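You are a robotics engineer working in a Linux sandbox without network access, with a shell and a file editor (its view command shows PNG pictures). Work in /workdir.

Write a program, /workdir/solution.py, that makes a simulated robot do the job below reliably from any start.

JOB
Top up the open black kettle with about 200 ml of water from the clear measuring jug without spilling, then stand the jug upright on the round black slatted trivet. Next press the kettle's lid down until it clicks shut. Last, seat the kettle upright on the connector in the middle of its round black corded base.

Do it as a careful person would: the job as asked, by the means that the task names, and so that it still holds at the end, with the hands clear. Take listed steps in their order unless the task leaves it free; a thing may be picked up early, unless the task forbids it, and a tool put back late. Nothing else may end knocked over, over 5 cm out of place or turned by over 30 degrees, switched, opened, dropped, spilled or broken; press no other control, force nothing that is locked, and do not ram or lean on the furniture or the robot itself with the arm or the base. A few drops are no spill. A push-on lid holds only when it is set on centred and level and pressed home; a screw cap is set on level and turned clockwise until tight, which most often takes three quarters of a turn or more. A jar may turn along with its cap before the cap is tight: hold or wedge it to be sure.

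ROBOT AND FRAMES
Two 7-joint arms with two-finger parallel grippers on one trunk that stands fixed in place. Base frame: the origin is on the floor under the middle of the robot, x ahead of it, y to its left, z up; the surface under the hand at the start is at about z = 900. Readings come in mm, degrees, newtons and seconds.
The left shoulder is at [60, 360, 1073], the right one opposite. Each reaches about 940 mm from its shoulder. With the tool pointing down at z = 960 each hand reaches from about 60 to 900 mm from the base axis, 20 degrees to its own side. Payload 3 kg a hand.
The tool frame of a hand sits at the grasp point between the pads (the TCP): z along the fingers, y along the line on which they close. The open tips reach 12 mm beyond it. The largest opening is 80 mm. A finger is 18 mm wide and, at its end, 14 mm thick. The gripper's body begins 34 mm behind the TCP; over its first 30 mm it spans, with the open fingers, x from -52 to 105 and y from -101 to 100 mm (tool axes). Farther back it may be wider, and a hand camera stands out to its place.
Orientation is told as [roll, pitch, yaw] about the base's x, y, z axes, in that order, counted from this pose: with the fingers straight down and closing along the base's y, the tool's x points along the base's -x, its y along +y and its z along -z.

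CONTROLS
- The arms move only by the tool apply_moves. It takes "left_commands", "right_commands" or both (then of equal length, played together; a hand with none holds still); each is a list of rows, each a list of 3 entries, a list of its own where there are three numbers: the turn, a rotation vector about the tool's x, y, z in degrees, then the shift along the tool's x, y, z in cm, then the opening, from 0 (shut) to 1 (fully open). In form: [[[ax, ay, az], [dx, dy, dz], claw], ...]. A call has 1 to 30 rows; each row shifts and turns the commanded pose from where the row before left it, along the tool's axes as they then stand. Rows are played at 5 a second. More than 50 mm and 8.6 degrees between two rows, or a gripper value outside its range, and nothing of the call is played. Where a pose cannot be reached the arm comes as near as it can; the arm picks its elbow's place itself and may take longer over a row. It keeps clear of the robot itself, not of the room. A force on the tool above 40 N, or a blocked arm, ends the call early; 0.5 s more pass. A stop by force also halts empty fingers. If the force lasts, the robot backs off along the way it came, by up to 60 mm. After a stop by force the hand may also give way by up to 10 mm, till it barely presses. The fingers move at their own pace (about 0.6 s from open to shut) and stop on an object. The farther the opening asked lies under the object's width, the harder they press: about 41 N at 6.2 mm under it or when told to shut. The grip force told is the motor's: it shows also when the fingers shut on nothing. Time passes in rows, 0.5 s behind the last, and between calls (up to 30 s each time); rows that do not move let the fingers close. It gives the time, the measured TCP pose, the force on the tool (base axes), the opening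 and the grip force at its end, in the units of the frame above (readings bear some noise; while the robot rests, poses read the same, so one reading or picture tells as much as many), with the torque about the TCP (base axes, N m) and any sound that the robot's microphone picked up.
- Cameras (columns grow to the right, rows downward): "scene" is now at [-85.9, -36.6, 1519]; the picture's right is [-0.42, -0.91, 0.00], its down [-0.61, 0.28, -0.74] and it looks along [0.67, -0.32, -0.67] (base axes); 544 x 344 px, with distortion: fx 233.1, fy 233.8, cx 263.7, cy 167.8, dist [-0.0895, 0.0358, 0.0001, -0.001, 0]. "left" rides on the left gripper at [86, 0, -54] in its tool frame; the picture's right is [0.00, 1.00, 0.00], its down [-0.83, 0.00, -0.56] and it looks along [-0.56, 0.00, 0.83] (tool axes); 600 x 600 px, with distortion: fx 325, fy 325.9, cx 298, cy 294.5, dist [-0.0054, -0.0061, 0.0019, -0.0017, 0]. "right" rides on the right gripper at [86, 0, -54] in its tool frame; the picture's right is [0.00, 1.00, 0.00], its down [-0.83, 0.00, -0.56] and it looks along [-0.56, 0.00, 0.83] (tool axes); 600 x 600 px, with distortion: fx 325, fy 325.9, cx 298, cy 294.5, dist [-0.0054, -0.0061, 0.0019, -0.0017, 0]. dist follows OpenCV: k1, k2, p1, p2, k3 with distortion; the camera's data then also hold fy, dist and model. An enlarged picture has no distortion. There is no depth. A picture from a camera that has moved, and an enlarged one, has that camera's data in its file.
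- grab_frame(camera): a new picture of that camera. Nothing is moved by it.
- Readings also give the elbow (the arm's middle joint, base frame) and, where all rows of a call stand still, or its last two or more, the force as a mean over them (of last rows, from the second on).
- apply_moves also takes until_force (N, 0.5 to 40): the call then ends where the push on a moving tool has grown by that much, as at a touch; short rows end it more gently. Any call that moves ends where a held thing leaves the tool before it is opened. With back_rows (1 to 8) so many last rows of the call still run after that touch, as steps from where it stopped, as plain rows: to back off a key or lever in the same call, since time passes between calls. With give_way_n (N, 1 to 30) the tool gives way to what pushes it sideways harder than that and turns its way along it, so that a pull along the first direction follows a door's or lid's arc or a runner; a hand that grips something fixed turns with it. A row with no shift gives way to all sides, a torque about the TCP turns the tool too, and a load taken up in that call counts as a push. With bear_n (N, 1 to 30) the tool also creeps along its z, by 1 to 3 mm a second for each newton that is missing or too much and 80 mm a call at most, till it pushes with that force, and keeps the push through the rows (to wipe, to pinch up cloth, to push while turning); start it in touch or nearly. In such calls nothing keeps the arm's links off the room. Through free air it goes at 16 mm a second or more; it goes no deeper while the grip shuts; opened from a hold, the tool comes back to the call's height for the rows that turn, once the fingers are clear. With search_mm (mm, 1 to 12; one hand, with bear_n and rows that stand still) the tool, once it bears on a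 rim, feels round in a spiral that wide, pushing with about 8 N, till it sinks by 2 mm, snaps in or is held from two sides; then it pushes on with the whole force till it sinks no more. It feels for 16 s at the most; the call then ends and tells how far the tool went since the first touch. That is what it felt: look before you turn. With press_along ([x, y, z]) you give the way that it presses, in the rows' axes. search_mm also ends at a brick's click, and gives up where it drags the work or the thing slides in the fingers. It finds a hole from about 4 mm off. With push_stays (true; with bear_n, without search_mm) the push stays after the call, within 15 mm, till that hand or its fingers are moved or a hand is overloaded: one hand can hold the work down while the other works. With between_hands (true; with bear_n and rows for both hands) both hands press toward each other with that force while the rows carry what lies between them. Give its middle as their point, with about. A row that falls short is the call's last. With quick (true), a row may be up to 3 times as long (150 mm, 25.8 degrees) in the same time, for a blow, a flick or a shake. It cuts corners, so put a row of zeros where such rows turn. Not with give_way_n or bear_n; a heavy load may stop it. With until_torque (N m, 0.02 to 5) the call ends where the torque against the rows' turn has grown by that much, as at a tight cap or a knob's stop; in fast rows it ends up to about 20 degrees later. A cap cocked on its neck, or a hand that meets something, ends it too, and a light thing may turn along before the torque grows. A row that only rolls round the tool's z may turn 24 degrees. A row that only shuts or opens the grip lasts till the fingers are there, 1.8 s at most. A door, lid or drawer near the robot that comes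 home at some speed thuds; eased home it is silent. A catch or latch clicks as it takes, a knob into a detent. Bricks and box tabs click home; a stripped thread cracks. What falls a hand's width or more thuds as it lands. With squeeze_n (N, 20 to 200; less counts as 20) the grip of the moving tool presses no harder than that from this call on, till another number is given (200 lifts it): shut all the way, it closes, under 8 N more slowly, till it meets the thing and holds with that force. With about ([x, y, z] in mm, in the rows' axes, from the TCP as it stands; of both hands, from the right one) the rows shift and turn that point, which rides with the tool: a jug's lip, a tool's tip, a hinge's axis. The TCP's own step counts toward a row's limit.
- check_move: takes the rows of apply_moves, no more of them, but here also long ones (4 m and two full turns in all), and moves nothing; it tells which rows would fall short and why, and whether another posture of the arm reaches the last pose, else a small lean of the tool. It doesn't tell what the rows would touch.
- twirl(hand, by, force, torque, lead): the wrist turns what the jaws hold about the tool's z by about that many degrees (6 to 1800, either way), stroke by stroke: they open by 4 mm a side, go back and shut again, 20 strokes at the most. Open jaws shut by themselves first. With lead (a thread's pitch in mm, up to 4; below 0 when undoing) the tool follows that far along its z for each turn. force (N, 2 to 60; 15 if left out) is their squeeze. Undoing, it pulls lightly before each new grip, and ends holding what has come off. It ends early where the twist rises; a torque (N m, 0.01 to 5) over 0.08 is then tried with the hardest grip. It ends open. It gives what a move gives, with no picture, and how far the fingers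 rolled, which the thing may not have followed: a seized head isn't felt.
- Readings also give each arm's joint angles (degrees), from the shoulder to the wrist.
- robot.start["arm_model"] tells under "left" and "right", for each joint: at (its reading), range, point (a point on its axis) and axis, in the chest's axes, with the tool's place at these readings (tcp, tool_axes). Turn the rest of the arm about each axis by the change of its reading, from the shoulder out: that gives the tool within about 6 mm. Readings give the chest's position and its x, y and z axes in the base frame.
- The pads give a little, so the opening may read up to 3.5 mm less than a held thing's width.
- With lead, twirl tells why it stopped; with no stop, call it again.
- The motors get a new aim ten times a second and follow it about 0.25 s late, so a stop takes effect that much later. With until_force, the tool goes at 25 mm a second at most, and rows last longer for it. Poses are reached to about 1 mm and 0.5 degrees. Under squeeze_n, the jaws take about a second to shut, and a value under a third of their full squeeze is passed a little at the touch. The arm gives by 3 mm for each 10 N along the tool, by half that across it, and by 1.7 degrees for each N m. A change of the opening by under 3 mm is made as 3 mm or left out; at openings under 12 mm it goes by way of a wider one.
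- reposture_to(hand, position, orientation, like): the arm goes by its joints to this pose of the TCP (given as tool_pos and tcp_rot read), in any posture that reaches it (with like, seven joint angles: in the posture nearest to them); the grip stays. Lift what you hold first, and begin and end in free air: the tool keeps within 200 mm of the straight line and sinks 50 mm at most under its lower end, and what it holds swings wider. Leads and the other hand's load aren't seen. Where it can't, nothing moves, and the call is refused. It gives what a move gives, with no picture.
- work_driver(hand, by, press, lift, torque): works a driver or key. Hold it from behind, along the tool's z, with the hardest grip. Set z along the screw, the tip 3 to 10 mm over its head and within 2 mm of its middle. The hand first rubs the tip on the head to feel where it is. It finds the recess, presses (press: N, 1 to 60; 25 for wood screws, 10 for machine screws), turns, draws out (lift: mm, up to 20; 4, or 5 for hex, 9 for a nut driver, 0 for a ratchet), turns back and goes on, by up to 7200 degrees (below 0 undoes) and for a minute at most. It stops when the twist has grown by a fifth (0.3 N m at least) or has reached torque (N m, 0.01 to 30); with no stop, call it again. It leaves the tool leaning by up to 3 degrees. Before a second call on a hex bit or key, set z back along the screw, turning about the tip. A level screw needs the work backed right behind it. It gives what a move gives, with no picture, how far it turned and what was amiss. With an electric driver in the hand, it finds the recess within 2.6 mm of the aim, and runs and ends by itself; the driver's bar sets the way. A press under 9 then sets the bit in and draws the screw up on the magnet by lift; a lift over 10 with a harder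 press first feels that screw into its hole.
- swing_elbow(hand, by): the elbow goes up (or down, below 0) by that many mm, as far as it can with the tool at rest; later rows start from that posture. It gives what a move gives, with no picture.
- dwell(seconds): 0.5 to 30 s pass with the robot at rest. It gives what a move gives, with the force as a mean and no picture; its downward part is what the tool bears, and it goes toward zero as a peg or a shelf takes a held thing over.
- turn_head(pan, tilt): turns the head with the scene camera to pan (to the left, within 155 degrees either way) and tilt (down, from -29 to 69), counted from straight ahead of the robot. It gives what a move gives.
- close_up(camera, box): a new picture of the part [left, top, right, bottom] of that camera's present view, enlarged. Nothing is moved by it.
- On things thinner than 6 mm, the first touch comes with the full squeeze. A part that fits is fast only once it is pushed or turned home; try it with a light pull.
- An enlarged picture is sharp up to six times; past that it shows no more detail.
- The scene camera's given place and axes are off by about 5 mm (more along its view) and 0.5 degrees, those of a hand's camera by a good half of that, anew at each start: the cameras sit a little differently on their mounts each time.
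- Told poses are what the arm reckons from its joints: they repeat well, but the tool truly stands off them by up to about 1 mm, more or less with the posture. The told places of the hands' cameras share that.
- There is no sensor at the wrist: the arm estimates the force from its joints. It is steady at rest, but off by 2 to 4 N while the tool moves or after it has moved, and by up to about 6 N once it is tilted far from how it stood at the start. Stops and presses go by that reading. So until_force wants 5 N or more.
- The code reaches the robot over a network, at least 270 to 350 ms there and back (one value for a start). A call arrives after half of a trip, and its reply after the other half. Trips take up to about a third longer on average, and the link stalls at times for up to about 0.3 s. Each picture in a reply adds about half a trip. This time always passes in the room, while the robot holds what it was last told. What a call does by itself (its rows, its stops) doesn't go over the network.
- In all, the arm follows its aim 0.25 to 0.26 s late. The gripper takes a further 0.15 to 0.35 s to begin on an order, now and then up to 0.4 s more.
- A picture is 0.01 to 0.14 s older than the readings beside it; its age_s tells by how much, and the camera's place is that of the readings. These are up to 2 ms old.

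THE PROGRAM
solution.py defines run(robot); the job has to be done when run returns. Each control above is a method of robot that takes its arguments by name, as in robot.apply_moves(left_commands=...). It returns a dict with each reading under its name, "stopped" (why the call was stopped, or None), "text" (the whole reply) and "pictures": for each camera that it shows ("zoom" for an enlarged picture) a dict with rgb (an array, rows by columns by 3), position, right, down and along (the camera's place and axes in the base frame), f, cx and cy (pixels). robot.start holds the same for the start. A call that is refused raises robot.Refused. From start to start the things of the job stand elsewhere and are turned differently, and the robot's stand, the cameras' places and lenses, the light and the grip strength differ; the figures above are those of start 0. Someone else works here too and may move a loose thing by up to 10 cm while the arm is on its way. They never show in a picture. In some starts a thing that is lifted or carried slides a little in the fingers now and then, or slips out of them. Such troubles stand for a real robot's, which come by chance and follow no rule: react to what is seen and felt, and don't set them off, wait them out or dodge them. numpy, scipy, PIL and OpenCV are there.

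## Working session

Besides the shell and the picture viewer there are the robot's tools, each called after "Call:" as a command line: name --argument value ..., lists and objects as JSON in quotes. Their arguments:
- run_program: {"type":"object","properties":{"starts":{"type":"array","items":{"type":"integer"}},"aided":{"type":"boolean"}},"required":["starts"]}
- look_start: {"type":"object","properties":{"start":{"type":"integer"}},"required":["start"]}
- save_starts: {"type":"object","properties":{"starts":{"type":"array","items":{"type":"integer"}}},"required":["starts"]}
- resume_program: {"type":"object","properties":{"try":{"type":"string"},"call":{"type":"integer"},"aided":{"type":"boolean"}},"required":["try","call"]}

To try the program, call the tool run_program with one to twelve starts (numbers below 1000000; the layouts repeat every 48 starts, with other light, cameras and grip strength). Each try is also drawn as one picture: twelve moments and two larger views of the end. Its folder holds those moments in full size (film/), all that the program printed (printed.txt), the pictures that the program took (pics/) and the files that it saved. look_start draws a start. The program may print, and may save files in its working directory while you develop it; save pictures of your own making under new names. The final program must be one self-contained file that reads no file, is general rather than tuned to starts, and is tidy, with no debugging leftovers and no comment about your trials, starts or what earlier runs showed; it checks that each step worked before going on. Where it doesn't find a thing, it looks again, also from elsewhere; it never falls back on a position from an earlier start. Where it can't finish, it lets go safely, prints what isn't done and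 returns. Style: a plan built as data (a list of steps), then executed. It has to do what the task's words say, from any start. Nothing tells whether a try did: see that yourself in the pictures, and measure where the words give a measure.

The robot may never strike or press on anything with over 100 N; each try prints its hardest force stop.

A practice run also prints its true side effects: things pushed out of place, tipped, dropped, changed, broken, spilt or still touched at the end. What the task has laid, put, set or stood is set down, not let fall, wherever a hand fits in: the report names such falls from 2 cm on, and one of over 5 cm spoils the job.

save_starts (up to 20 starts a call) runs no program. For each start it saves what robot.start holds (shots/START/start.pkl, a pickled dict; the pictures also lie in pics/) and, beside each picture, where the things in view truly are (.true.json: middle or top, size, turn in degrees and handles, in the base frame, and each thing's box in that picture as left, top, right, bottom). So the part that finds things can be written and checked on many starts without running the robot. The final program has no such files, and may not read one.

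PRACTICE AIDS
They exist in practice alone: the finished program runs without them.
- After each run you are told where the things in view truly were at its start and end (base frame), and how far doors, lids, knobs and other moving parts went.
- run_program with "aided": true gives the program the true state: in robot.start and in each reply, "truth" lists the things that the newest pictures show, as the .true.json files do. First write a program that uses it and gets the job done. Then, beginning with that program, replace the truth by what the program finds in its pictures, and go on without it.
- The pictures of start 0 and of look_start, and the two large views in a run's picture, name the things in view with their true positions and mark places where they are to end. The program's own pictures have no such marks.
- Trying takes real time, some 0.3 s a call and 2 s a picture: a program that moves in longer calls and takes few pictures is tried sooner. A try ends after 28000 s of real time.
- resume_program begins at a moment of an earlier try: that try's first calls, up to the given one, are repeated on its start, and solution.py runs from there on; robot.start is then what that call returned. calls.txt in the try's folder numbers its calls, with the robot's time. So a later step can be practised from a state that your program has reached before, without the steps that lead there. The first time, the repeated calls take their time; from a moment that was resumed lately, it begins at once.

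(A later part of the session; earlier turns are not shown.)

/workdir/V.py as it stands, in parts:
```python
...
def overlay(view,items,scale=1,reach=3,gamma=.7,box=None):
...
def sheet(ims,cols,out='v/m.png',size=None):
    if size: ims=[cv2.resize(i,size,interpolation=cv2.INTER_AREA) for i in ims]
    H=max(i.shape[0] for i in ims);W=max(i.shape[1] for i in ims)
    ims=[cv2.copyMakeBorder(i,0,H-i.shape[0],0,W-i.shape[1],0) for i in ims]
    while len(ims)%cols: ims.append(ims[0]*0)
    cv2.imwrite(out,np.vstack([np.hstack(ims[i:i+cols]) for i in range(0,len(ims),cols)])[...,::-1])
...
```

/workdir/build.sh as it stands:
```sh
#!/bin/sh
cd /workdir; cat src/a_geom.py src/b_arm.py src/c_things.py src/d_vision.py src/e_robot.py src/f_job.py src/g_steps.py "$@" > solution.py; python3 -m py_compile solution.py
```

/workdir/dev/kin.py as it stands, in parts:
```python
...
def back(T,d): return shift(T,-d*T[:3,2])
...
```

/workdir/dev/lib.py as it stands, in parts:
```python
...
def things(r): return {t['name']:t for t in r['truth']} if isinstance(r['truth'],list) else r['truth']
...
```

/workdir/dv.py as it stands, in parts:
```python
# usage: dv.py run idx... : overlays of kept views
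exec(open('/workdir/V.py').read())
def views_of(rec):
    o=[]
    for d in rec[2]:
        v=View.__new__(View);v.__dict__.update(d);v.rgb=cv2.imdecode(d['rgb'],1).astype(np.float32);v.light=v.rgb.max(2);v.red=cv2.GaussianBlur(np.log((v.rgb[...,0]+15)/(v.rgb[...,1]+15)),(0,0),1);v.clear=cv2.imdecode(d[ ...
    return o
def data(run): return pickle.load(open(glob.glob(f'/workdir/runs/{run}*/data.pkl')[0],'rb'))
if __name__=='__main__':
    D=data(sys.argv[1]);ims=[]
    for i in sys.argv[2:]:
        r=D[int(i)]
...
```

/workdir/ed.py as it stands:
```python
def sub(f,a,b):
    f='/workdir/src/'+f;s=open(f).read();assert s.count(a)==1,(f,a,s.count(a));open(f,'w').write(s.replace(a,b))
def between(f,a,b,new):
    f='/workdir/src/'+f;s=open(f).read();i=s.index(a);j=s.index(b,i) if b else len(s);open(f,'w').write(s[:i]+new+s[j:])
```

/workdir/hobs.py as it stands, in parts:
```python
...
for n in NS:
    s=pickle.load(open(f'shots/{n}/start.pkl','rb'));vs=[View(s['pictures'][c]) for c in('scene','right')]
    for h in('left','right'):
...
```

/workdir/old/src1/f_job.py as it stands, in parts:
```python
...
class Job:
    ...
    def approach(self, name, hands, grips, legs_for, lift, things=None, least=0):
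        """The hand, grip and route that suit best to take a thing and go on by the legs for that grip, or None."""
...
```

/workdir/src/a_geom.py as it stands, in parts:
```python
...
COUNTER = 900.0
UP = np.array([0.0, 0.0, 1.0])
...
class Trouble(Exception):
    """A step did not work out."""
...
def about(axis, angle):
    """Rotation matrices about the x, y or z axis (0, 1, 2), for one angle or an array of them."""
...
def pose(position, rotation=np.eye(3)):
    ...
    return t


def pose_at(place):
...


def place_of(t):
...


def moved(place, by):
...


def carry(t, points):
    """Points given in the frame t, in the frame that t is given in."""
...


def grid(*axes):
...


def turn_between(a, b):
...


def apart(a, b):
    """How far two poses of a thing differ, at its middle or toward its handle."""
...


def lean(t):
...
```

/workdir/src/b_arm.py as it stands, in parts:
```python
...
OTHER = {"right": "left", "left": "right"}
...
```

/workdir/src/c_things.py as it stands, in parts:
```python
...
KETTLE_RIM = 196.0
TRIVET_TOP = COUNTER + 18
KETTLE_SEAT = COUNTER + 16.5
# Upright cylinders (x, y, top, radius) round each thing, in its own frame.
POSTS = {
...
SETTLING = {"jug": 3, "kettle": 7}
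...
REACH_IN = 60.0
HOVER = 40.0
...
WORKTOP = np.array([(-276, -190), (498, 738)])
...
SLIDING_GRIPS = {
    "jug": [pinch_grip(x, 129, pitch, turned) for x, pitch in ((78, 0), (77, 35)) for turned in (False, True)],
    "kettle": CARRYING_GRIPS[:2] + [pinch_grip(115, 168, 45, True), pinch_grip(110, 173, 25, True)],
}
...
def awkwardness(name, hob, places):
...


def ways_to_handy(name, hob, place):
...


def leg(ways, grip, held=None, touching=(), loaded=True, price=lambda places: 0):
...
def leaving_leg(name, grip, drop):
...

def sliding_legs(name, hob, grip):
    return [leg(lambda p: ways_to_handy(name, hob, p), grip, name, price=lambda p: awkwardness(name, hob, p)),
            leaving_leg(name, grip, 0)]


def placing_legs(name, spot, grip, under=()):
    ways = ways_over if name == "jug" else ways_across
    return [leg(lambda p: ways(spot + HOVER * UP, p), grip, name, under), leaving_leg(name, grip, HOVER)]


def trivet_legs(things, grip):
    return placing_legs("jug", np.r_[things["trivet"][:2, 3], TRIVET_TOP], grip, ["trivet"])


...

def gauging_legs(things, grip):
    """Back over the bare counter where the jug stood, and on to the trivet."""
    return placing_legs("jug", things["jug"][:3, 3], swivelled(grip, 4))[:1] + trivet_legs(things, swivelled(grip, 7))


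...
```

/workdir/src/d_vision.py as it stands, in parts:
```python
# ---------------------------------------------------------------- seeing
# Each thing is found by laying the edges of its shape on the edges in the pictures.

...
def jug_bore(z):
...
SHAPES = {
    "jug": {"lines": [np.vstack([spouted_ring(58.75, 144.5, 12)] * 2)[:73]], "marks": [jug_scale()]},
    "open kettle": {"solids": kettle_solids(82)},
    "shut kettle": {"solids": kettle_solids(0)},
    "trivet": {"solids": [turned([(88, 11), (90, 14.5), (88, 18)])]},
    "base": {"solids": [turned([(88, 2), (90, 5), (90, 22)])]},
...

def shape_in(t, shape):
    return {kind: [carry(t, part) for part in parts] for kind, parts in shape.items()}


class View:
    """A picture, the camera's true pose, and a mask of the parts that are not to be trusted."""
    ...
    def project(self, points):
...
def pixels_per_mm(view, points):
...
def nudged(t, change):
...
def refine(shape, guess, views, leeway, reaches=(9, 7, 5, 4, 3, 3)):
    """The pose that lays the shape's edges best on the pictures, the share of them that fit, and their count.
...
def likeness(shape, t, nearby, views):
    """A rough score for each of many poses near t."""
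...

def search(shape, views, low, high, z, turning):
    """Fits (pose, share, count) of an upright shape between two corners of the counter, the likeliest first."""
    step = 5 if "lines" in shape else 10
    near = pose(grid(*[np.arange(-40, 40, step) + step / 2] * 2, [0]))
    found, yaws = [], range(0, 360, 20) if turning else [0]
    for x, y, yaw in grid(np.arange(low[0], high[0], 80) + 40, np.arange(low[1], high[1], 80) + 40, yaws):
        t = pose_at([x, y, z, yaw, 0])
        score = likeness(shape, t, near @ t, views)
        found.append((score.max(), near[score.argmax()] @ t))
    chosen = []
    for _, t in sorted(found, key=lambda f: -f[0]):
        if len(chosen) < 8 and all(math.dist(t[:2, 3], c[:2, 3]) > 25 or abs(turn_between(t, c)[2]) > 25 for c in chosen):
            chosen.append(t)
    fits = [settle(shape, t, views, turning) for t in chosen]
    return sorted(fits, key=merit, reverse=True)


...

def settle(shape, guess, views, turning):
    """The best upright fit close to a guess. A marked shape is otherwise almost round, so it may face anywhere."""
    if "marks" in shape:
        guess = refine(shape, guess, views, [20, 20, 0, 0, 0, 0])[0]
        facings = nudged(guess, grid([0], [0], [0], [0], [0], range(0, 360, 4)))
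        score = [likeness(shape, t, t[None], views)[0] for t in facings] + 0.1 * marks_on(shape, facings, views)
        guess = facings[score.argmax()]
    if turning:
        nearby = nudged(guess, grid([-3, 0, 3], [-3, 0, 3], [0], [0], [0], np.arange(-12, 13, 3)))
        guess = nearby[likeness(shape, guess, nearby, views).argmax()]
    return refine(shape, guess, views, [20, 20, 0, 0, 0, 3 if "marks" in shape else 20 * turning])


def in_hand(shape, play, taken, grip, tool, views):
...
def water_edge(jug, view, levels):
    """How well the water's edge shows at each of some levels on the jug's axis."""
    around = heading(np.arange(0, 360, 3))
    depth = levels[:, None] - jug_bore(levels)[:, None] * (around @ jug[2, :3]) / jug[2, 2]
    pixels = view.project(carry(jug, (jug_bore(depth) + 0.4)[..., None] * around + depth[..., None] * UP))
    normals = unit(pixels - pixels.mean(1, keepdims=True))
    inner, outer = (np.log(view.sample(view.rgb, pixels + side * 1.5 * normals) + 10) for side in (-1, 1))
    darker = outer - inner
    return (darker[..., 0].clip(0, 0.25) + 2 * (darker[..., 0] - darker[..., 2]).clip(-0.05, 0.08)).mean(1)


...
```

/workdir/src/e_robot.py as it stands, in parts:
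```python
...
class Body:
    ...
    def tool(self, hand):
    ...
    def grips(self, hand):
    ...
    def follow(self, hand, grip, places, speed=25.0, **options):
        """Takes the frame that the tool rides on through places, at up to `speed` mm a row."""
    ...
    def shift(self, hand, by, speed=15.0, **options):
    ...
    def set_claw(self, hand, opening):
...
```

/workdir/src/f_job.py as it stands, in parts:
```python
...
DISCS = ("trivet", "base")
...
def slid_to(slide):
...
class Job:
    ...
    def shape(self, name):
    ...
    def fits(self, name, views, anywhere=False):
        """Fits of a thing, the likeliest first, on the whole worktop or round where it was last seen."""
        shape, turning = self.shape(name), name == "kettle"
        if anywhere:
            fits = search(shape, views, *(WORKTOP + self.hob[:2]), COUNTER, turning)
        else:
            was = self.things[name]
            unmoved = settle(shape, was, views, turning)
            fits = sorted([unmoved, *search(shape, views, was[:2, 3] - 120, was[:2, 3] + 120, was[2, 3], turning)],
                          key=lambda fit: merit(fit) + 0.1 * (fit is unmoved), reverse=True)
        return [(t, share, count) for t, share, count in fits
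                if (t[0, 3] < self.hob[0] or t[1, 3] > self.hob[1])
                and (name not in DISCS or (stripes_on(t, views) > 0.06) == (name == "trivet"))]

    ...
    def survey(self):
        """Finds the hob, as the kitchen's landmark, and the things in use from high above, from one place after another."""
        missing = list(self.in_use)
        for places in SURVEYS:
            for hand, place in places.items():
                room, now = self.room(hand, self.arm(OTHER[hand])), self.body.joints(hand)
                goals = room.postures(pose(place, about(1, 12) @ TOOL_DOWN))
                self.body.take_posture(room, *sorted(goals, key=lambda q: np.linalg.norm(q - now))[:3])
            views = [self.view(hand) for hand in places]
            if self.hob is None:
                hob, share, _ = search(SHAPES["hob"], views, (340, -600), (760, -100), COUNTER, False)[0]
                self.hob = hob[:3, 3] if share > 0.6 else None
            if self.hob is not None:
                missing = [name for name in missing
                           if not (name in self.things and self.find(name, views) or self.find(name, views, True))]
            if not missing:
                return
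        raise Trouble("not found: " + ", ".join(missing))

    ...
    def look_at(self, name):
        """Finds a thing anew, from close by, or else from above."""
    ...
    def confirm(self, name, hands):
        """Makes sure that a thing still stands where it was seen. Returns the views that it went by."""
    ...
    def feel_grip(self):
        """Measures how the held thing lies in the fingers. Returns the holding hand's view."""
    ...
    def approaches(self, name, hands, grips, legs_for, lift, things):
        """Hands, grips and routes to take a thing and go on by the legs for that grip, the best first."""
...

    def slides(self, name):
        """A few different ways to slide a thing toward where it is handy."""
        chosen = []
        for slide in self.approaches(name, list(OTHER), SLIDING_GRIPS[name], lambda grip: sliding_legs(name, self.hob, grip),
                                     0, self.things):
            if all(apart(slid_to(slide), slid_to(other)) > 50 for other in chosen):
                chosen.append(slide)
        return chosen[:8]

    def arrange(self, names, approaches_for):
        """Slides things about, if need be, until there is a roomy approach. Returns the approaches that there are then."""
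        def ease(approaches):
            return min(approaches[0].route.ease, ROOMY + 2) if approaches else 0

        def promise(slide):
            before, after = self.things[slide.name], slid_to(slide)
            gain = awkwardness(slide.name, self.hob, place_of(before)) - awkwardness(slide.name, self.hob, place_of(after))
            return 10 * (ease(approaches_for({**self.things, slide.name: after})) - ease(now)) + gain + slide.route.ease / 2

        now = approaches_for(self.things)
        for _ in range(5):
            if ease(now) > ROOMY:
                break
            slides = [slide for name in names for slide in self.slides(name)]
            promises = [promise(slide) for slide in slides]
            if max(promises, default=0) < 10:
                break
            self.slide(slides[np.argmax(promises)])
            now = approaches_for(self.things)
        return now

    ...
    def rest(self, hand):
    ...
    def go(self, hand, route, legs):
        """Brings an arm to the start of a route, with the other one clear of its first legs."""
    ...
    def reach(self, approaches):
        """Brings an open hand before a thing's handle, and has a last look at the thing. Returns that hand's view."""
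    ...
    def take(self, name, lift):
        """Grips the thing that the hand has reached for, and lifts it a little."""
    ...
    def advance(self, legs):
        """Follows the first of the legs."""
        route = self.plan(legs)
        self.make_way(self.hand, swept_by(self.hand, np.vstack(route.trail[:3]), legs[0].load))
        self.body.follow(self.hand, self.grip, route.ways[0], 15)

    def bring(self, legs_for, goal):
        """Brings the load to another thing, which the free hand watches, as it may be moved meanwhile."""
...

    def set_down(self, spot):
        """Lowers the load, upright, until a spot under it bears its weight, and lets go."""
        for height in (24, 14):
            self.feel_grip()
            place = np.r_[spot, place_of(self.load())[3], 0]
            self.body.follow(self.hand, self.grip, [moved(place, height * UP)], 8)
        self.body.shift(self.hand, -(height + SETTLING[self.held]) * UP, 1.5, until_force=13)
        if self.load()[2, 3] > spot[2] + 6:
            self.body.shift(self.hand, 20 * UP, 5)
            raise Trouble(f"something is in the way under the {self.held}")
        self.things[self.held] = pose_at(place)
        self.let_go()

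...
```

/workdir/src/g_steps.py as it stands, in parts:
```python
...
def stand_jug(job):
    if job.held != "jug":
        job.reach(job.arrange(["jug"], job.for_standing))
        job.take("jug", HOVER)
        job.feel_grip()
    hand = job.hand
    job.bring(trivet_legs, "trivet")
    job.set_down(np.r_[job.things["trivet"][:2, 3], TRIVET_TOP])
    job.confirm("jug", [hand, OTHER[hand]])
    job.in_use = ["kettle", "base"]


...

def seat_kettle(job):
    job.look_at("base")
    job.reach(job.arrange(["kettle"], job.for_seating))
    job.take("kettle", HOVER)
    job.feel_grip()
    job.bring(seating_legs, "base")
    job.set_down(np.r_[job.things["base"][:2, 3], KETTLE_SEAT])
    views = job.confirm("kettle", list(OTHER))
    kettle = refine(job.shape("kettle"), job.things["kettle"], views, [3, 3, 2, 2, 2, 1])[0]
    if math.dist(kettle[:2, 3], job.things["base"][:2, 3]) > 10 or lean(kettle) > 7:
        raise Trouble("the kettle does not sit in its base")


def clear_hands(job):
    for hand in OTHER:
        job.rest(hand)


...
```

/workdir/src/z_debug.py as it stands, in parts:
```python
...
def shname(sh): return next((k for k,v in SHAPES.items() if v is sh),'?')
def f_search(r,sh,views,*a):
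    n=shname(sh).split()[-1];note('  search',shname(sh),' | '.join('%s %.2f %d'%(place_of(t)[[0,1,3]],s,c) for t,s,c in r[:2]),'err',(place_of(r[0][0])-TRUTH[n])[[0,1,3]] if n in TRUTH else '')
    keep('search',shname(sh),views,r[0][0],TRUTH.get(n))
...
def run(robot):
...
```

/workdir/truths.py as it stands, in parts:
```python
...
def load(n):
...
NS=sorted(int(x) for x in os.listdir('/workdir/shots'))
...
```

View /workdir/runs/027_start1/film.png

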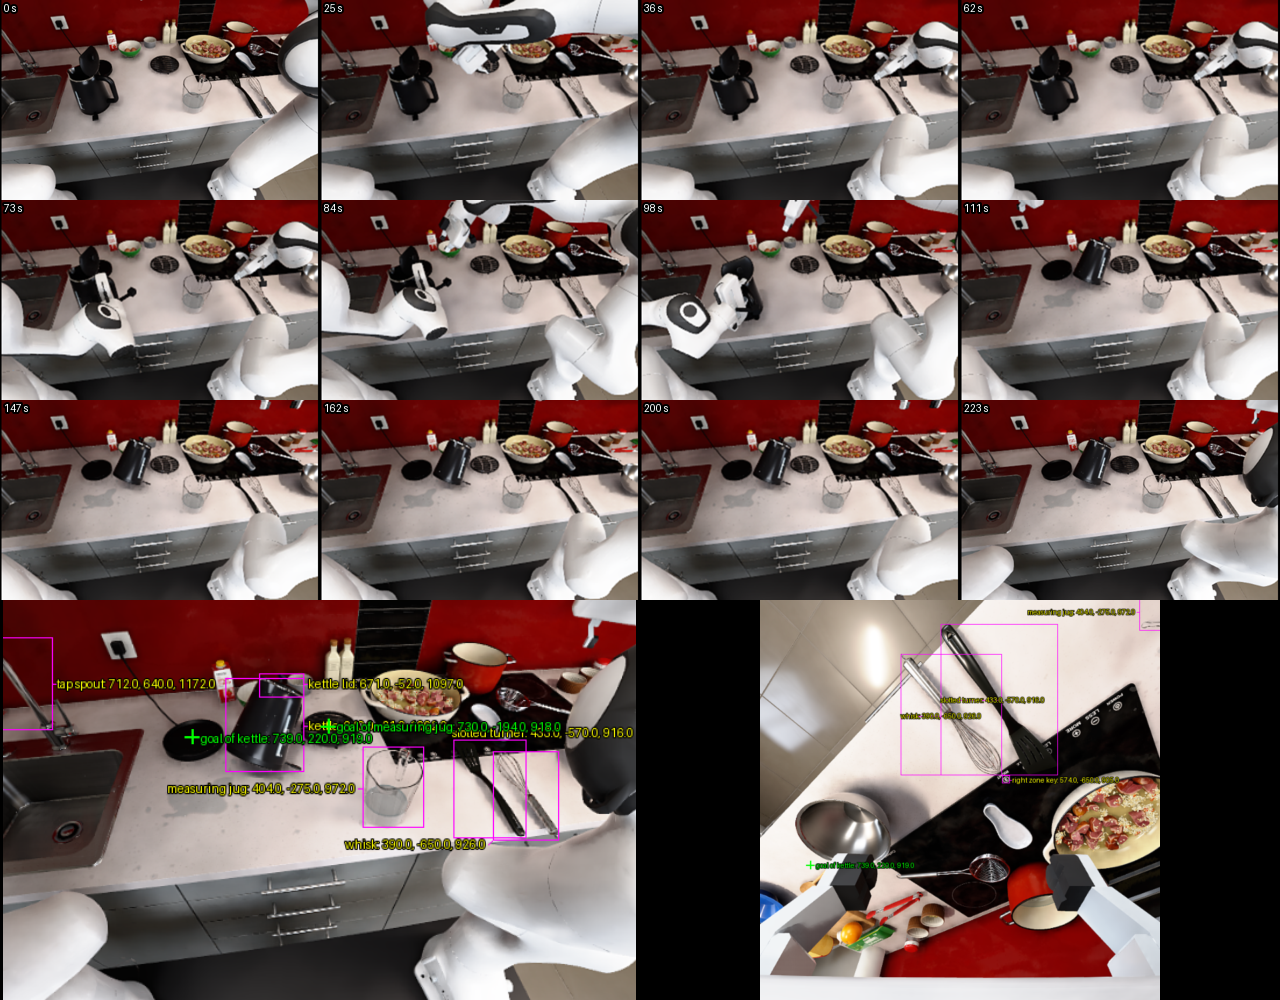

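```bash
cd /workdir && cat truths.py; python3 - <<'E'
import json,glob,cv2,numpy as np
H=json.load(open('/workdir/hobs.json'))
ims=[]
for n in range(48):
    T={}
    for f in glob.glob(f'/workdir/shots/{n}/pics/*.true.json'):
        d=json.load(open(f));d=d if isinstance(d,list) else d.get('things',d)
        for t in d: T[t['name']]=t
    b=T.get('kettle base')
    if b and (b['tilt']>0 or n==0): print(n,b['centre'],'rel hob',np.round(np.array(b['centre'][:2])-H[str(n)][:2]),b['yaw'],'tilt',b['tilt'],b['foot_top_z'],b.get('top'))
print(b)
E
grep -v '^     #' runs/027_start17/log.txt | sed -n '/== seat/,$p' | head -24 | cut -c1-190
```

```text
import json,glob,pickle,os,numpy as np,math
def load(n):
    T={}
    for f in glob.glob(f'/workdir/shots/{n}/pics/*.true.json'):
        for t in json.load(open(f))['things']: T[t['name']]=t
    return T
def hd(a): return np.array([math.cos(math.radians(a)),math.sin(math.radians(a))])
def layout(n):
    T=load(n);o={}
    j=T.get('measuring jug');k=T.get('kettle')
    if j:o['jug']=np.r_[np.array(j['centre'][:2])-15.5*hd(j['yaw']),900,j['yaw']]
    if k:o['kettle']=np.r_[np.array(k['centre'][:2])-31.5*hd(k['yaw']),900,k['yaw']]
    for a,b in(('trivet','trivet'),('base','kettle base')):
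        if b in T:o[a]=np.r_[T[b].get('top',T[b].get('centre')),T[b]['yaw']]
    return o
NS=sorted(int(x) for x in os.listdir('/workdir/shots'))
if __name__=='__main__':
    for n in NS:
        T=load(n);o=layout(n)
        print(n,[k for k in('jug','kettle','trivet','base') if k not in o],o.get('base'),T.get('tap spout',{}).get('pivot'),T.get('hob power key',{}).get('centre'),T.get('kettle base plug',{}).get('centre'))
== seat the kettle on its base t 205.4 call 83
  watch left base [ 780.  407. 1154.] 2.7s
  search base [872.7 410.    0. ] 0.47 139 | [873.2 439.6   0. ] 0.26 138 err [4.7 0.  0. ]
  arranged ['kettle'] 0.6s ('kettle', 'left', [81.0, 0.0, 179.0], [-0.4, 0.9, 0.0], 'ease 8.6 cost 0.7', [823.0, 431.0, 916.0, 221.0, 0.0])
  watch right kettle [ 273.   36. 1266.] 2.5s
  search shut kettle [364.3  36.9 136.9] 0.75 507 | [364.2  37.3 -34.4] 0.52 421 err [ 0.3 -0.6 -0.1]
  confirmed kettle [364.3  36.9 900.  136.9   0. ] true [364.   37.5 900.  137.    0. ]
  took kettle 26.0 23.1 F [-0.2, -0.7, -11.5]
  in_hand kettle [358.7  38.  937.2 138.5   1.9] roll 1.5 0.83 moved [-1.2  0.9 -0.   1.4 -2.   1.4] true [362.4  38.9 934.  138.    2. ]
  watch right base [ 791.  -87. 1122.] 14.3s
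   still base 0.79 62 by 3.3
  stays base True [877.4 405.1  -0. ] true [868. 410. 923.   0.   0.]
  advanced [ 878.6  406.3  959.3 -137.7   -0.3] [-11.  19.   9. 103. 134.  40. -58.] w 27.0
   still base 0.80 41 by 5.6
  stays base True [877.4 405.1  -0. ] true [868. 410. 917.   0.   0.]
  in_hand kettle [ 871.1  402.7  957.4 -135.9    1.1] roll -0.2 0.72 moved [ 2.4  0.8  0.1  1.4 -3.5  3.2] true [ 873.7  402.9  952.  -136.     2. ]
  in_hand kettle [ 877.5  406.   942.6 -135.7   -0.6] roll 0.1 0.74 moved [ 3.   0.5  0.2  1.7 -2.9  3.4] true [ 878.7  404.9  937.  -136.     2. ]
   ! apply_moves stopped in row 10 (left hand): the force on the tool changed by as much as was asked; the commanded pose now lies on the row's line, as far along as the tool got []
TROUBLE something is in the way under the kettle call 112
  advanced [365.3  33.  942.1 128.   -0.9] [ -8. -17.  16. 152.  76. 110. -52.] w 27.0
  in_hand kettle [370.   31.5 943.9 130.6  -2.1] roll 1.1 0.73 moved [ 2.9 -0.3  0.1  2.1 -1.6  5.9] true [364.8  34.5 935.  129.    2. ]
  in_hand kettle [366.2  37.1 924.5 131.5  -0.5] roll 0.1 0.81 moved [ 2.3 -0.8  0.1  2.3 -1.3  6.9] true [359.8  37.5 914.  129.    3. ]
   ! apply_moves stopped in row 12 (left hand): the force on the tool changed by as much as was asked; the commanded pose now lies on the row's line, as far along as the tool got []
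  let go [365.5  36.7 900.5 131.6  -0.5] F [-0.9, -2.4, -9.0] call 121Traceback (most recent call last):
  File "<stdin>", line 10, in <module>
KeyError: 'tilt'
```

```bash
cd /workdir && python3 - <<'E'
import json,numpy as np,cv2,glob
from truths import *
H=json.load(open('/workdir/hobs.json'))
ims=[]
for n in NS:
    b=load(n).get('kettle base')
    if b and (b.get('tilt',0)>0 or n==0 or abs(b.get('top',[0,0,917])[2]-917)>1): print(n,'rel hob',np.round(np.array(b.get('top',b.get('centre'))[:2])-H[str(n)][:2]),{k:v for k,v in b.items() if k in('centre','top','yaw','tilt','foot_top_z','size')})
for n in (13,26,29,40,17,20,21,27,28,34,42,44):
    best=None
    for c in('left','scene'):
        for t in json.load(open(f'shots/{n}/pics/000_{c}.true.json'))['things']:
            if t['name']=='kettle base' and best is None: best=(c,t['box'] if 'box' in t else [v for k,v in t.items() if 'box' in k][0])
    if best:
        im=cv2.imread(f'shots/{n}/pics/000_{best[0]}.png');l,t,r,b=best[1];cx,cy=(l+r)/2,(t+b)/2
        im=cv2.getRectSubPix(im,(150,150),(cx,cy));im=cv2.resize((255*(im/255)**.6).astype(np.uint8),(300,300),interpolation=cv2.INTER_CUBIC);cv2.putText(im,str(n),(5,20),0,.7,(0,255,0),2);ims.append(im)
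while len(ims)%4: ims.append(ims[0]*0)
cv2.imwrite('v/m.png',np.vstack([np.hstack(ims[i:i+4]) for i in range(0,len(ims),4)]))
E
```

```text
0 rel hob [302. 643.] {'top': [804.0, 193.0, 917.0], 'size': [20.0, 20.0], 'yaw': 18.0}
13 rel hob [367. 676.] {'top': [869.0, 276.0, 906.0], 'size': [20.0, 20.0], 'yaw': -115.0}
17 rel hob [366. 760.] {'top': [868.0, 410.0, 923.0], 'size': [20.0, 20.0], 'yaw': 139.0}
20 rel hob [275. 680.] {'top': [777.0, 330.0, 920.0], 'size': [20.0, 20.0], 'yaw': -123.0}
21 rel hob [394. 706.] {'top': [846.0, 356.0, 920.0], 'size': [20.0, 20.0], 'yaw': -78.0}
26 rel hob [381. 726.] {'top': [933.0, 326.0, 906.0], 'size': [20.0, 20.0], 'yaw': -45.0}
27 rel hob [378. 741.] {'top': [930.0, 391.0, 924.0], 'size': [20.0, 20.0], 'yaw': 113.0}
28 rel hob [376. 699.] {'top': [828.0, 349.0, 920.0], 'size': [20.0, 20.0], 'yaw': 117.0}
29 rel hob [375. 721.] {'top': [977.0, 321.0, 906.0], 'size': [20.0, 20.0], 'yaw': -40.0}
34 rel hob [267. 686.] {'top': [719.0, 286.0, 920.0], 'size': [20.0, 20.0], 'yaw': -124.0}
40 rel hob [394. 706.] {'top': [946.0, 306.0, 906.0], 'size': [20.0, 20.0], 'yaw': -80.0}
42 rel hob [311. 724.] {'top': [813.0, 274.0, 921.0], 'size': [20.0, 20.0], 'yaw': -152.0}
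44 rel hob [372. 744.] {'top': [824.0, 344.0, 923.0], 'size': [20.0, 20.0], 'yaw': 135.0}Traceback (most recent call last):
  File "<stdin>", line 12, in <module>
IndexError: list index out of range
```

```bash
cd /workdir && python3 - <<'E'
import json,numpy as np,cv2,glob
from truths import *
d=json.load(open('shots/13/pics/000_left.true.json'));print([t for t in d['things'] if 'base' in t['name']],list(d))
exec(open('V.py').read())
ims=[]
for n in (13,26,29,40,17,20,21,27,28,34,42,44):
    p=np.array(load(n)['kettle base']['top']);S=pickle.load(open(f'shots/{n}/start.pkl','rb'))['pictures']
    for c in('left','scene'):
        v=View(S[c]);u=v.project(p);r=170*pixels_per_mm(v,p[None])
        if 20<u[0]<580 and 20<u[1]<580:
            im=cv2.getRectSubPix(S[c]['rgb'],(int(2*r),int(2*r)),tuple(u));im=cv2.resize((255*(im/255)**.6).astype(np.uint8),(280,280),interpolation=cv2.INTER_CUBIC);cv2.putText(im,str(n),(5,20),0,.7,(0,255,0),2);ims.append(im);break
sheet(ims,4)
E
```

```text
[{'name': 'kettle base', 'top': [869.0, 276.0, 906.0], 'size': [20.0, 20.0], 'yaw': -115.0}] ['time_s', 'things']
```

View /workdir/v/m.png

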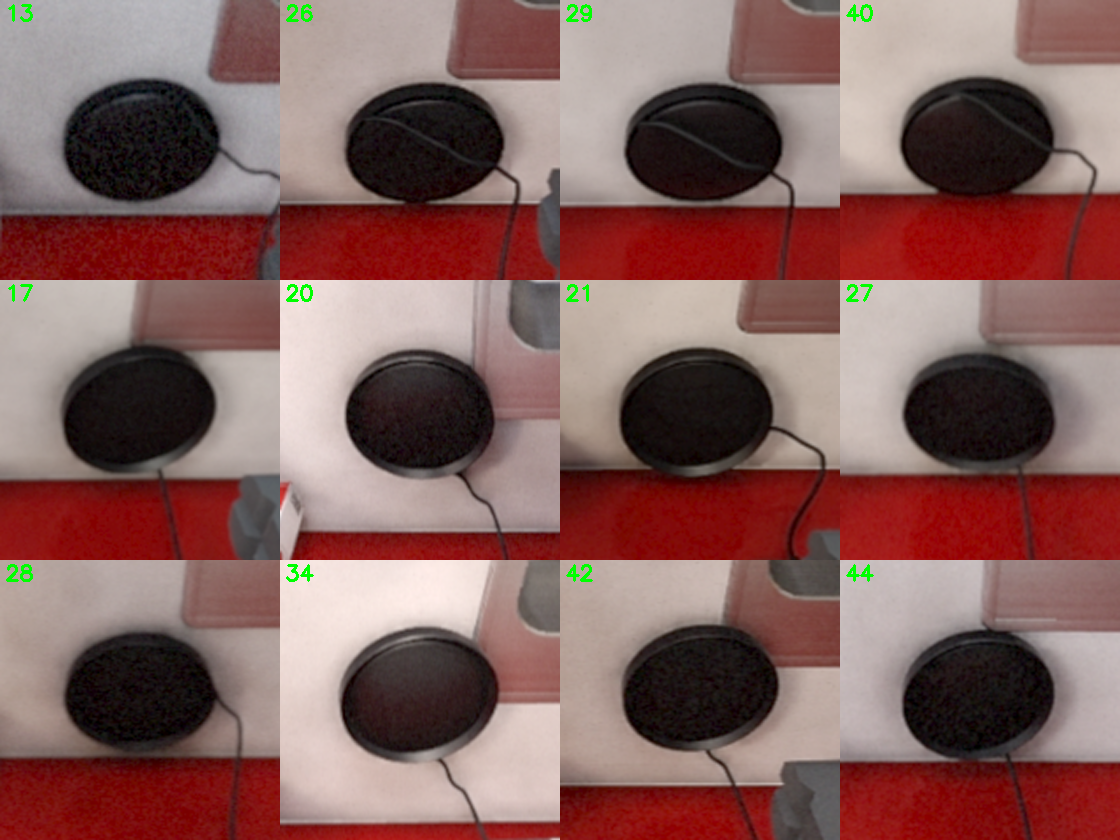

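```bash
cd /workdir && cat > /tmp/e.py <<'E'
from ed import *
sub('d_vision.py','''def shape_in(t, shape):''','''# How far a standing thing may be from a first guess, along and about its own axes. The base may lie on its cord.
LEEWAY = {"jug": [20, 20, 0, 0, 0, 3], "kettle": [20, 20, 0, 0, 0, 20], "trivet": [20, 20, 0, 0, 0, 0],
          "base": [20, 20, 2, 1.5, 1.5, 0], "hob": [20, 20, 0, 0, 0, 0]}


def shape_in(t, shape):''')
sub('d_vision.py','}\n\n\n# How far a standing','}\n# How far a standing')
sub('d_vision.py','def search(shape, views, low, high, z, turning):','def search(shape, leeway, views, low, high, z):')
sub('d_vision.py','range(0, 360, 20) if turning else [0]','range(0, 360, 20) if leeway[5] >= 20 else [0]')
sub('d_vision.py','settle(shape, t, views, turning) for','settle(shape, leeway, t, views) for')
sub('d_vision.py','def settle(shape, guess, views, turning):','def settle(shape, leeway, guess, views):')
sub('d_vision.py','guess = refine(shape, guess, views, [20, 20, 0, 0, 0, 0])[0]','guess = refine(shape, guess, views, leeway)[0]')
sub('d_vision.py','    if turning:\n','    elif leeway[5]:\n')
sub('d_vision.py','[20, 20, 0, 0, 0, 3 if "marks" in shape else 20 * turning])','leeway)')
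sub('d_vision.py','(jug_bore(depth) + 0.4)','(jug_bore(depth) + 0.2)')
sub('f_job.py','shape, turning = self.shape(name), name == "kettle"','shape, leeway = self.shape(name), LEEWAY[name]')
sub('f_job.py','search(shape, views, *(WORKTOP + self.hob[:2]), COUNTER, turning)','search(shape, leeway, views, *(WORKTOP + self.hob[:2]), COUNTER)')
sub('f_job.py','settle(shape, was, views, turning)','settle(shape, leeway, was, views)')
sub('f_job.py','search(shape, views, was[:2, 3] - 120, was[:2, 3] + 120, was[2, 3], turning)','search(shape, leeway, views, was[:2, 3] - 120, was[:2, 3] + 120, was[2, 3])')
sub('f_job.py','search(SHAPES["hob"], views, (340, -600), (760, -100), COUNTER, False)','search(SHAPES["hob"], LEEWAY["hob"], views, (340, -600), (760, -100), COUNTER)')
sub('z_debug.py','def f_search(r,sh,views,*a):','def f_search(r,sh,lee,views,*a):')
sub('z_debug.py',"place_of(t)[[0,1,3]],s,c)","place_of(t)[[0,1,3]] if n!='base' else np.r_[t[:3,3],lean(t)],s,c)")
E
PYTHONPATH=. python3 /tmp/e.py; cat > /tmp/t.py <<'E'
import sys;sys.argv=['x']
exec(open('/workdir/dv.py').read().split("if __name__")[0])
ims=[]
for run in('027_start17','027_start4','027_start10','027_start1'):
    for i,r in enumerate(data(run)):
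        if r[0]=='search' and r[1]=='base' and i<60:
            V=views_of(r);tr=r[4];o=[]
            for lee in([20,20,0,0,0,0],[20,20,2,1.5,1.5,0],[20,20,4,3,3,0]):
                t,s,c=search(SHAPES['base'],lee,V,tr[:2]-40,tr[:2]+40,900)[0];o.append('%s %.2f'%(np.r_[carry(t,np.array([[0,0,16.5]]))[0]-[*tr[:2],900],turn_between(np.eye(4),t)[:2]],s))
            print(run[4:],i,len(V),tr[2],*o)
            if len(V)==1 and len(ims)<3: ims.append(overlay(V[0],[(SHAPES['base'],t)],1,3,.5)[100:500,100:500])
sheet(ims,3)
E
OMP_NUM_THREADS=1 python3 /tmp/t.py
```

```text
start17 4 2 923.0 [ 6.3 -3.8 16.5  0.  -0. ] 0.84 [ 4.6 -3.1 17.7 -0.7 -1. ] 0.79 [-5.  -4.6 18.7 -4.2  2.3] 0.89
start17 21 1 917.0 [ 9.4 -5.1 16.5  0.  -0. ] 0.70 [ 7.2 -2.  18.7 -2.2  0.1] 0.71 [ 5.4 -0.6 21.3 -4.   1.1] 0.76
start17 31 2 922.0 [ 6.9 -1.5 16.5 -0.  -0. ] 0.94 [ 5.6 -1.6 18.1 -0.7 -1.6] 1.00 [ 2.2 -3.  20.3 -1.5 -2.4] 1.00
start17 32 1 917.0 [ 0.6 -1.9 16.5  0.  -0. ] 0.66 [ 0.  -2.5 20.8 -1.9 -3.5] 0.87 [-0.3 -2.4 21.4 -2.6 -3.8] 0.90
start17 42 2 922.0 [ 7.2 -2.8 16.5 -0.  -0. ] 0.91 [ 4.9 -2.6 18.1 -1.  -1.3] 0.98 [ 1.6 -4.  20.4 -1.9 -1.9] 1.00
start17 43 1 917.0 [ 0.5 -1.4 16.5  0.  -0. ] 0.59 [ 0.  -2.  20.7 -1.9 -3.5] 0.89 [-0.3 -1.9 21.3 -2.5 -3.8] 0.92
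start17 53 2 922.0 [ 5.6 -2.4 16.5 -0.  -0. ] 0.87 [ 4.5 -2.1 17.9 -0.8 -1.4] 0.96 [ 2.6 -3.1 20.3 -1.2 -2.7] 0.98
start17 54 1 917.0 [ 0.1 -2.1 16.5  0.  -0. ] 0.64 [-0.3 -2.7 20.5 -1.7 -3. ] 0.88 [-0.7 -2.6 21.4 -2.6 -3.8] 0.91
start4 4 2 917.0 [-3.4 -7.1 16.5 -0.  -0. ] 0.89 [-0.8 -5.  13.6 -0.1 -0.7] 0.97 [ 0.7 -4.  11.8  0.  -1.3] 0.98
start4 23 1 911.0 [-0.4 -1.  16.5 -0.  -0. ] 0.98 [-0.8 -1.  17.5  0.3 -0.5] 0.99 [-0.8 -1.  17.6  0.5 -0.5] 0.99
start10 4 2 917.0 [ 1.  -4.3 16.5  0.  -0. ] 1.00 [ 0.5 -4.4 17.1  0.2 -0.6] 1.00 [ 0.4 -4.4 17.3  0.2 -0.7] 1.00
start10 11 2 917.0 [ 0.4 -4.2 16.5  0.  -0. ] 1.00 [ 0.2 -4.6 16.9  0.2 -0.6] 1.00 [ 0.1 -4.7 17.   0.1 -0.8] 1.00
start10 30 1 911.0 [ 1.   0.1 16.5 -0.  -0. ] 0.87 [ 0.8  0.2 17.9  0.7 -0.1] 0.89 [ 0.8  0.1 18.6  1.4  0.2] 0.89
start1 4 2 917.0 [ 1.  -4.3 16.5  0.  -0. ] 1.00 [ 0.5 -4.4 17.1  0.2 -0.6] 1.00 [ 0.4 -4.4 17.3  0.2 -0.7] 1.00
start1 11 2 917.0 [ 0.4 -4.2 16.5  0.  -0. ] 1.00 [ 0.2 -4.6 16.9  0.2 -0.6] 1.00 [ 0.1 -4.7 17.   0.1 -0.8] 1.00
start1 30 1 911.0 [ 1.   0.1 16.5 -0.  -0. ] 0.87 [ 0.8  0.2 17.9  0.7 -0.1] 0.89 [ 0.8  0.1 18.6  1.4  0.2] 0.89
```

View /workdir/v/m.png

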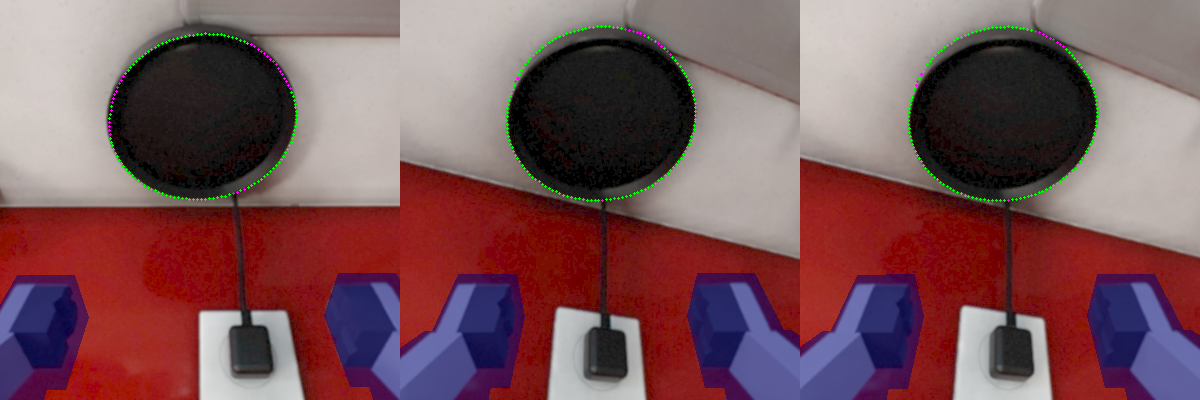

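```bash
cd /workdir && cat > /tmp/e.py <<'E'
from ed import *
sub('d_vision.py','"base": [20, 20, 2, 1.5, 1.5, 0]','"base": [20, 20, 4, 3, 3, 0]')
sub('d_vision.py','''        guess = nearby[likeness(shape, guess, nearby, views).argmax()]
    return refine(shape, guess, views, leeway)
''','''        guess = nearby[likeness(shape, guess, nearby, views).argmax()]
    offsets = grid([0, -6, 6], [0, -6, 6], [0], [0], [0], [0])[:9 if leeway[2] else 1]
    return max((refine(shape, t, views, leeway) for t in nudged(guess, offsets)), key=merit)
''')
sub('c_things.py','''TRIVET_TOP = COUNTER + 18
KETTLE_SEAT = COUNTER + 16.5
''','''# How high in the trivet and the base a load comes to rest.
SEATS = {"trivet": 18.0, "base": 16.5}
''')
between('c_things.py','def trivet_legs','def gauging_legs','''def seat_on(things, name):
    return things[name] @ pose(SEATS[name] * UP)


def trivet_legs(things, grip):
    return placing_legs("jug", seat_on(things, "trivet")[:3, 3], grip, ["trivet"])


def seating_legs(things, grip):
    return placing_legs("kettle", seat_on(things, "base")[:3, 3], grip, ["base"])


''')
between('c_things.py','def sliding_legs','def placing_legs','''def sliding_legs(name, grip, ways, price=lambda places: 0):
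    return [leg(ways, grip, name, price=price), leaving_leg(name, grip, 0)]


''')
between('f_job.py','    def slides(self','    def arrange','''    def slides(self, name):
        """A few different ways to slide a thing toward where it is handy."""
        def legs_for(grip):
            return sliding_legs(name, grip, lambda p: ways_to_handy(name, self.hob, p), lambda p: awkwardness(name, self.hob, p))

        chosen = []
        for slide in self.approaches(name, list(OTHER), SLIDING_GRIPS[name], legs_for, 0, self.things):
            if all(apart(slid_to(slide), slid_to(other)) > 50 for other in chosen):
                chosen.append(slide)
        return chosen[:8]

''')
sub('f_job.py','self.body.follow(self.hand, self.grip, route.ways[0], 15)','self.body.follow(self.hand, self.grip, [place_of(self.load()), *route.ways[0]], 15)')
between('f_job.py','    def set_down(',None,'''    def set_down(self, seat):
        """Lowers the load, square to a seat, until that bears its weight, and lets go."""
        for height in (24, 14):
            self.feel_grip()
            place = np.r_[seat[:3, 3], place_of(self.load())[3], 0]
            seated = seat @ pose([0, 0, 0], about(2, place[3] - place_of(seat)[3]))
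            self.body.follow(self.hand, np.linalg.inv(pose_at(place)) @ seated @ self.grip, [moved(place, height * UP)], 8)
        self.body.shift(self.hand, -(height + SETTLING[self.held]) * UP, 1.5, until_force=13)
        if self.load()[2, 3] > seat[2, 3] + 6:
            self.body.shift(self.hand, 30 * UP, 5)
            raise Trouble(f"something is in the way under the {self.held}")
        self.things[self.held] = seated
        self.let_go()

    def let_go(self):
        """Opens the fingers and draws them back. Until that has worked, the hand counts as engaged."""
        self.held = None
        self.body.set_claw(self.hand, 0.7)
        self.body.shift(self.hand, -REACH_IN * self.body.tool(self.hand)[:3, 2])
        self.hand = None

    def slide(self, approach):
        """Slides a thing over the counter, with its handle raised a little."""
        name, (start,), (goal,) = approach.name, *approach.route.ways[1:3]
        self.reach([approach])
        self.take(name, 4)
        self.advance(sliding_legs(name, self.grip, lambda p: [[np.r_[goal[:2], p[2], p[3] + goal[3] - start[3], 0]]]))
        self.put_down()
        self.look_at(name)

    def put_down(self):
        """Lets a thing that is hardly off the counter sink onto it, and lets go."""
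        place = place_of(self.load()) * [1, 1, 0, 1, 0] + self.things[self.held][2, 3] * np.r_[UP, 0, 0]
        self.body.follow(self.hand, self.grip, [place], 3)
        self.things[self.held] = pose_at(place)
        self.let_go()

    def free_hands(self):
        """Puts what is held back where it was taken from."""
        if self.held and self.body.grips(self.hand):
            home = self.things[self.held]
            if self.load()[2, 3] > home[2, 3] + 10:
                self.advance(placing_legs(self.held, home[:3, 3], self.grip, DISCS))
                self.set_down(home)
            else:
                self.put_down()
        if self.hand:
            self.let_go()
''')
sub('g_steps.py','job.set_down(np.r_[job.things["trivet"][:2, 3], TRIVET_TOP])','job.set_down(seat_on(job.things, "trivet"))')
between('g_steps.py','def seat_kettle','def clear_hands','''def seat_kettle(job):
    if "base" in job.in_use:
        job.look_at("base")
    job.reach(job.arrange(["kettle"], job.for_seating))
    job.take("kettle", HOVER)
    job.feel_grip()
    job.bring(seating_legs, "base")
    job.set_down(seat_on(job.things, "base"))
    job.in_use = ["kettle"]
    views = job.confirm("kettle", list(OTHER))
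    kettle = refine(job.shape("kettle"), job.things["kettle"], views, [3, 3, 2, 2, 2, 1])[0]
    in_seat = np.linalg.inv(seat_on(job.things, "base")) @ kettle
    if np.linalg.norm(in_seat[:3, 3]) > 12 or lean(in_seat) > 6:
        raise Trouble("the kettle does not sit in its base")


''')
E
PYTHONPATH=. python3 /tmp/e.py && sed -i "s#glob.glob(f'/workdir/runs/{run}\*/data.pkl')\[0\]#sorted(glob.glob(f'/workdir/runs/{run}*/data.pkl'),key=len)[0]#" dv.py && sed -i 's/search(SHAPES\[.jug.\],V,\(.*\),False)/search(SHAPES["jug"],LEEWAY["jug"],V,\1)/' ts.py && sed -i 's/^DISCS = .*/DISCS = tuple(SEATS)/' src/f_job.py && ./build.sh src/z_debug.py src/z_ref.py && OMP_NUM_THREADS=1 python3 toff.py 1 9
```

```text
1  kettle:l0 e10[400.  50. 109.] POUR (18, 0) SEAT 14 26s
9  jug:l0 e7[ 352. -284.  -14.] POUR (14, 1) SEAT 14 27s
```

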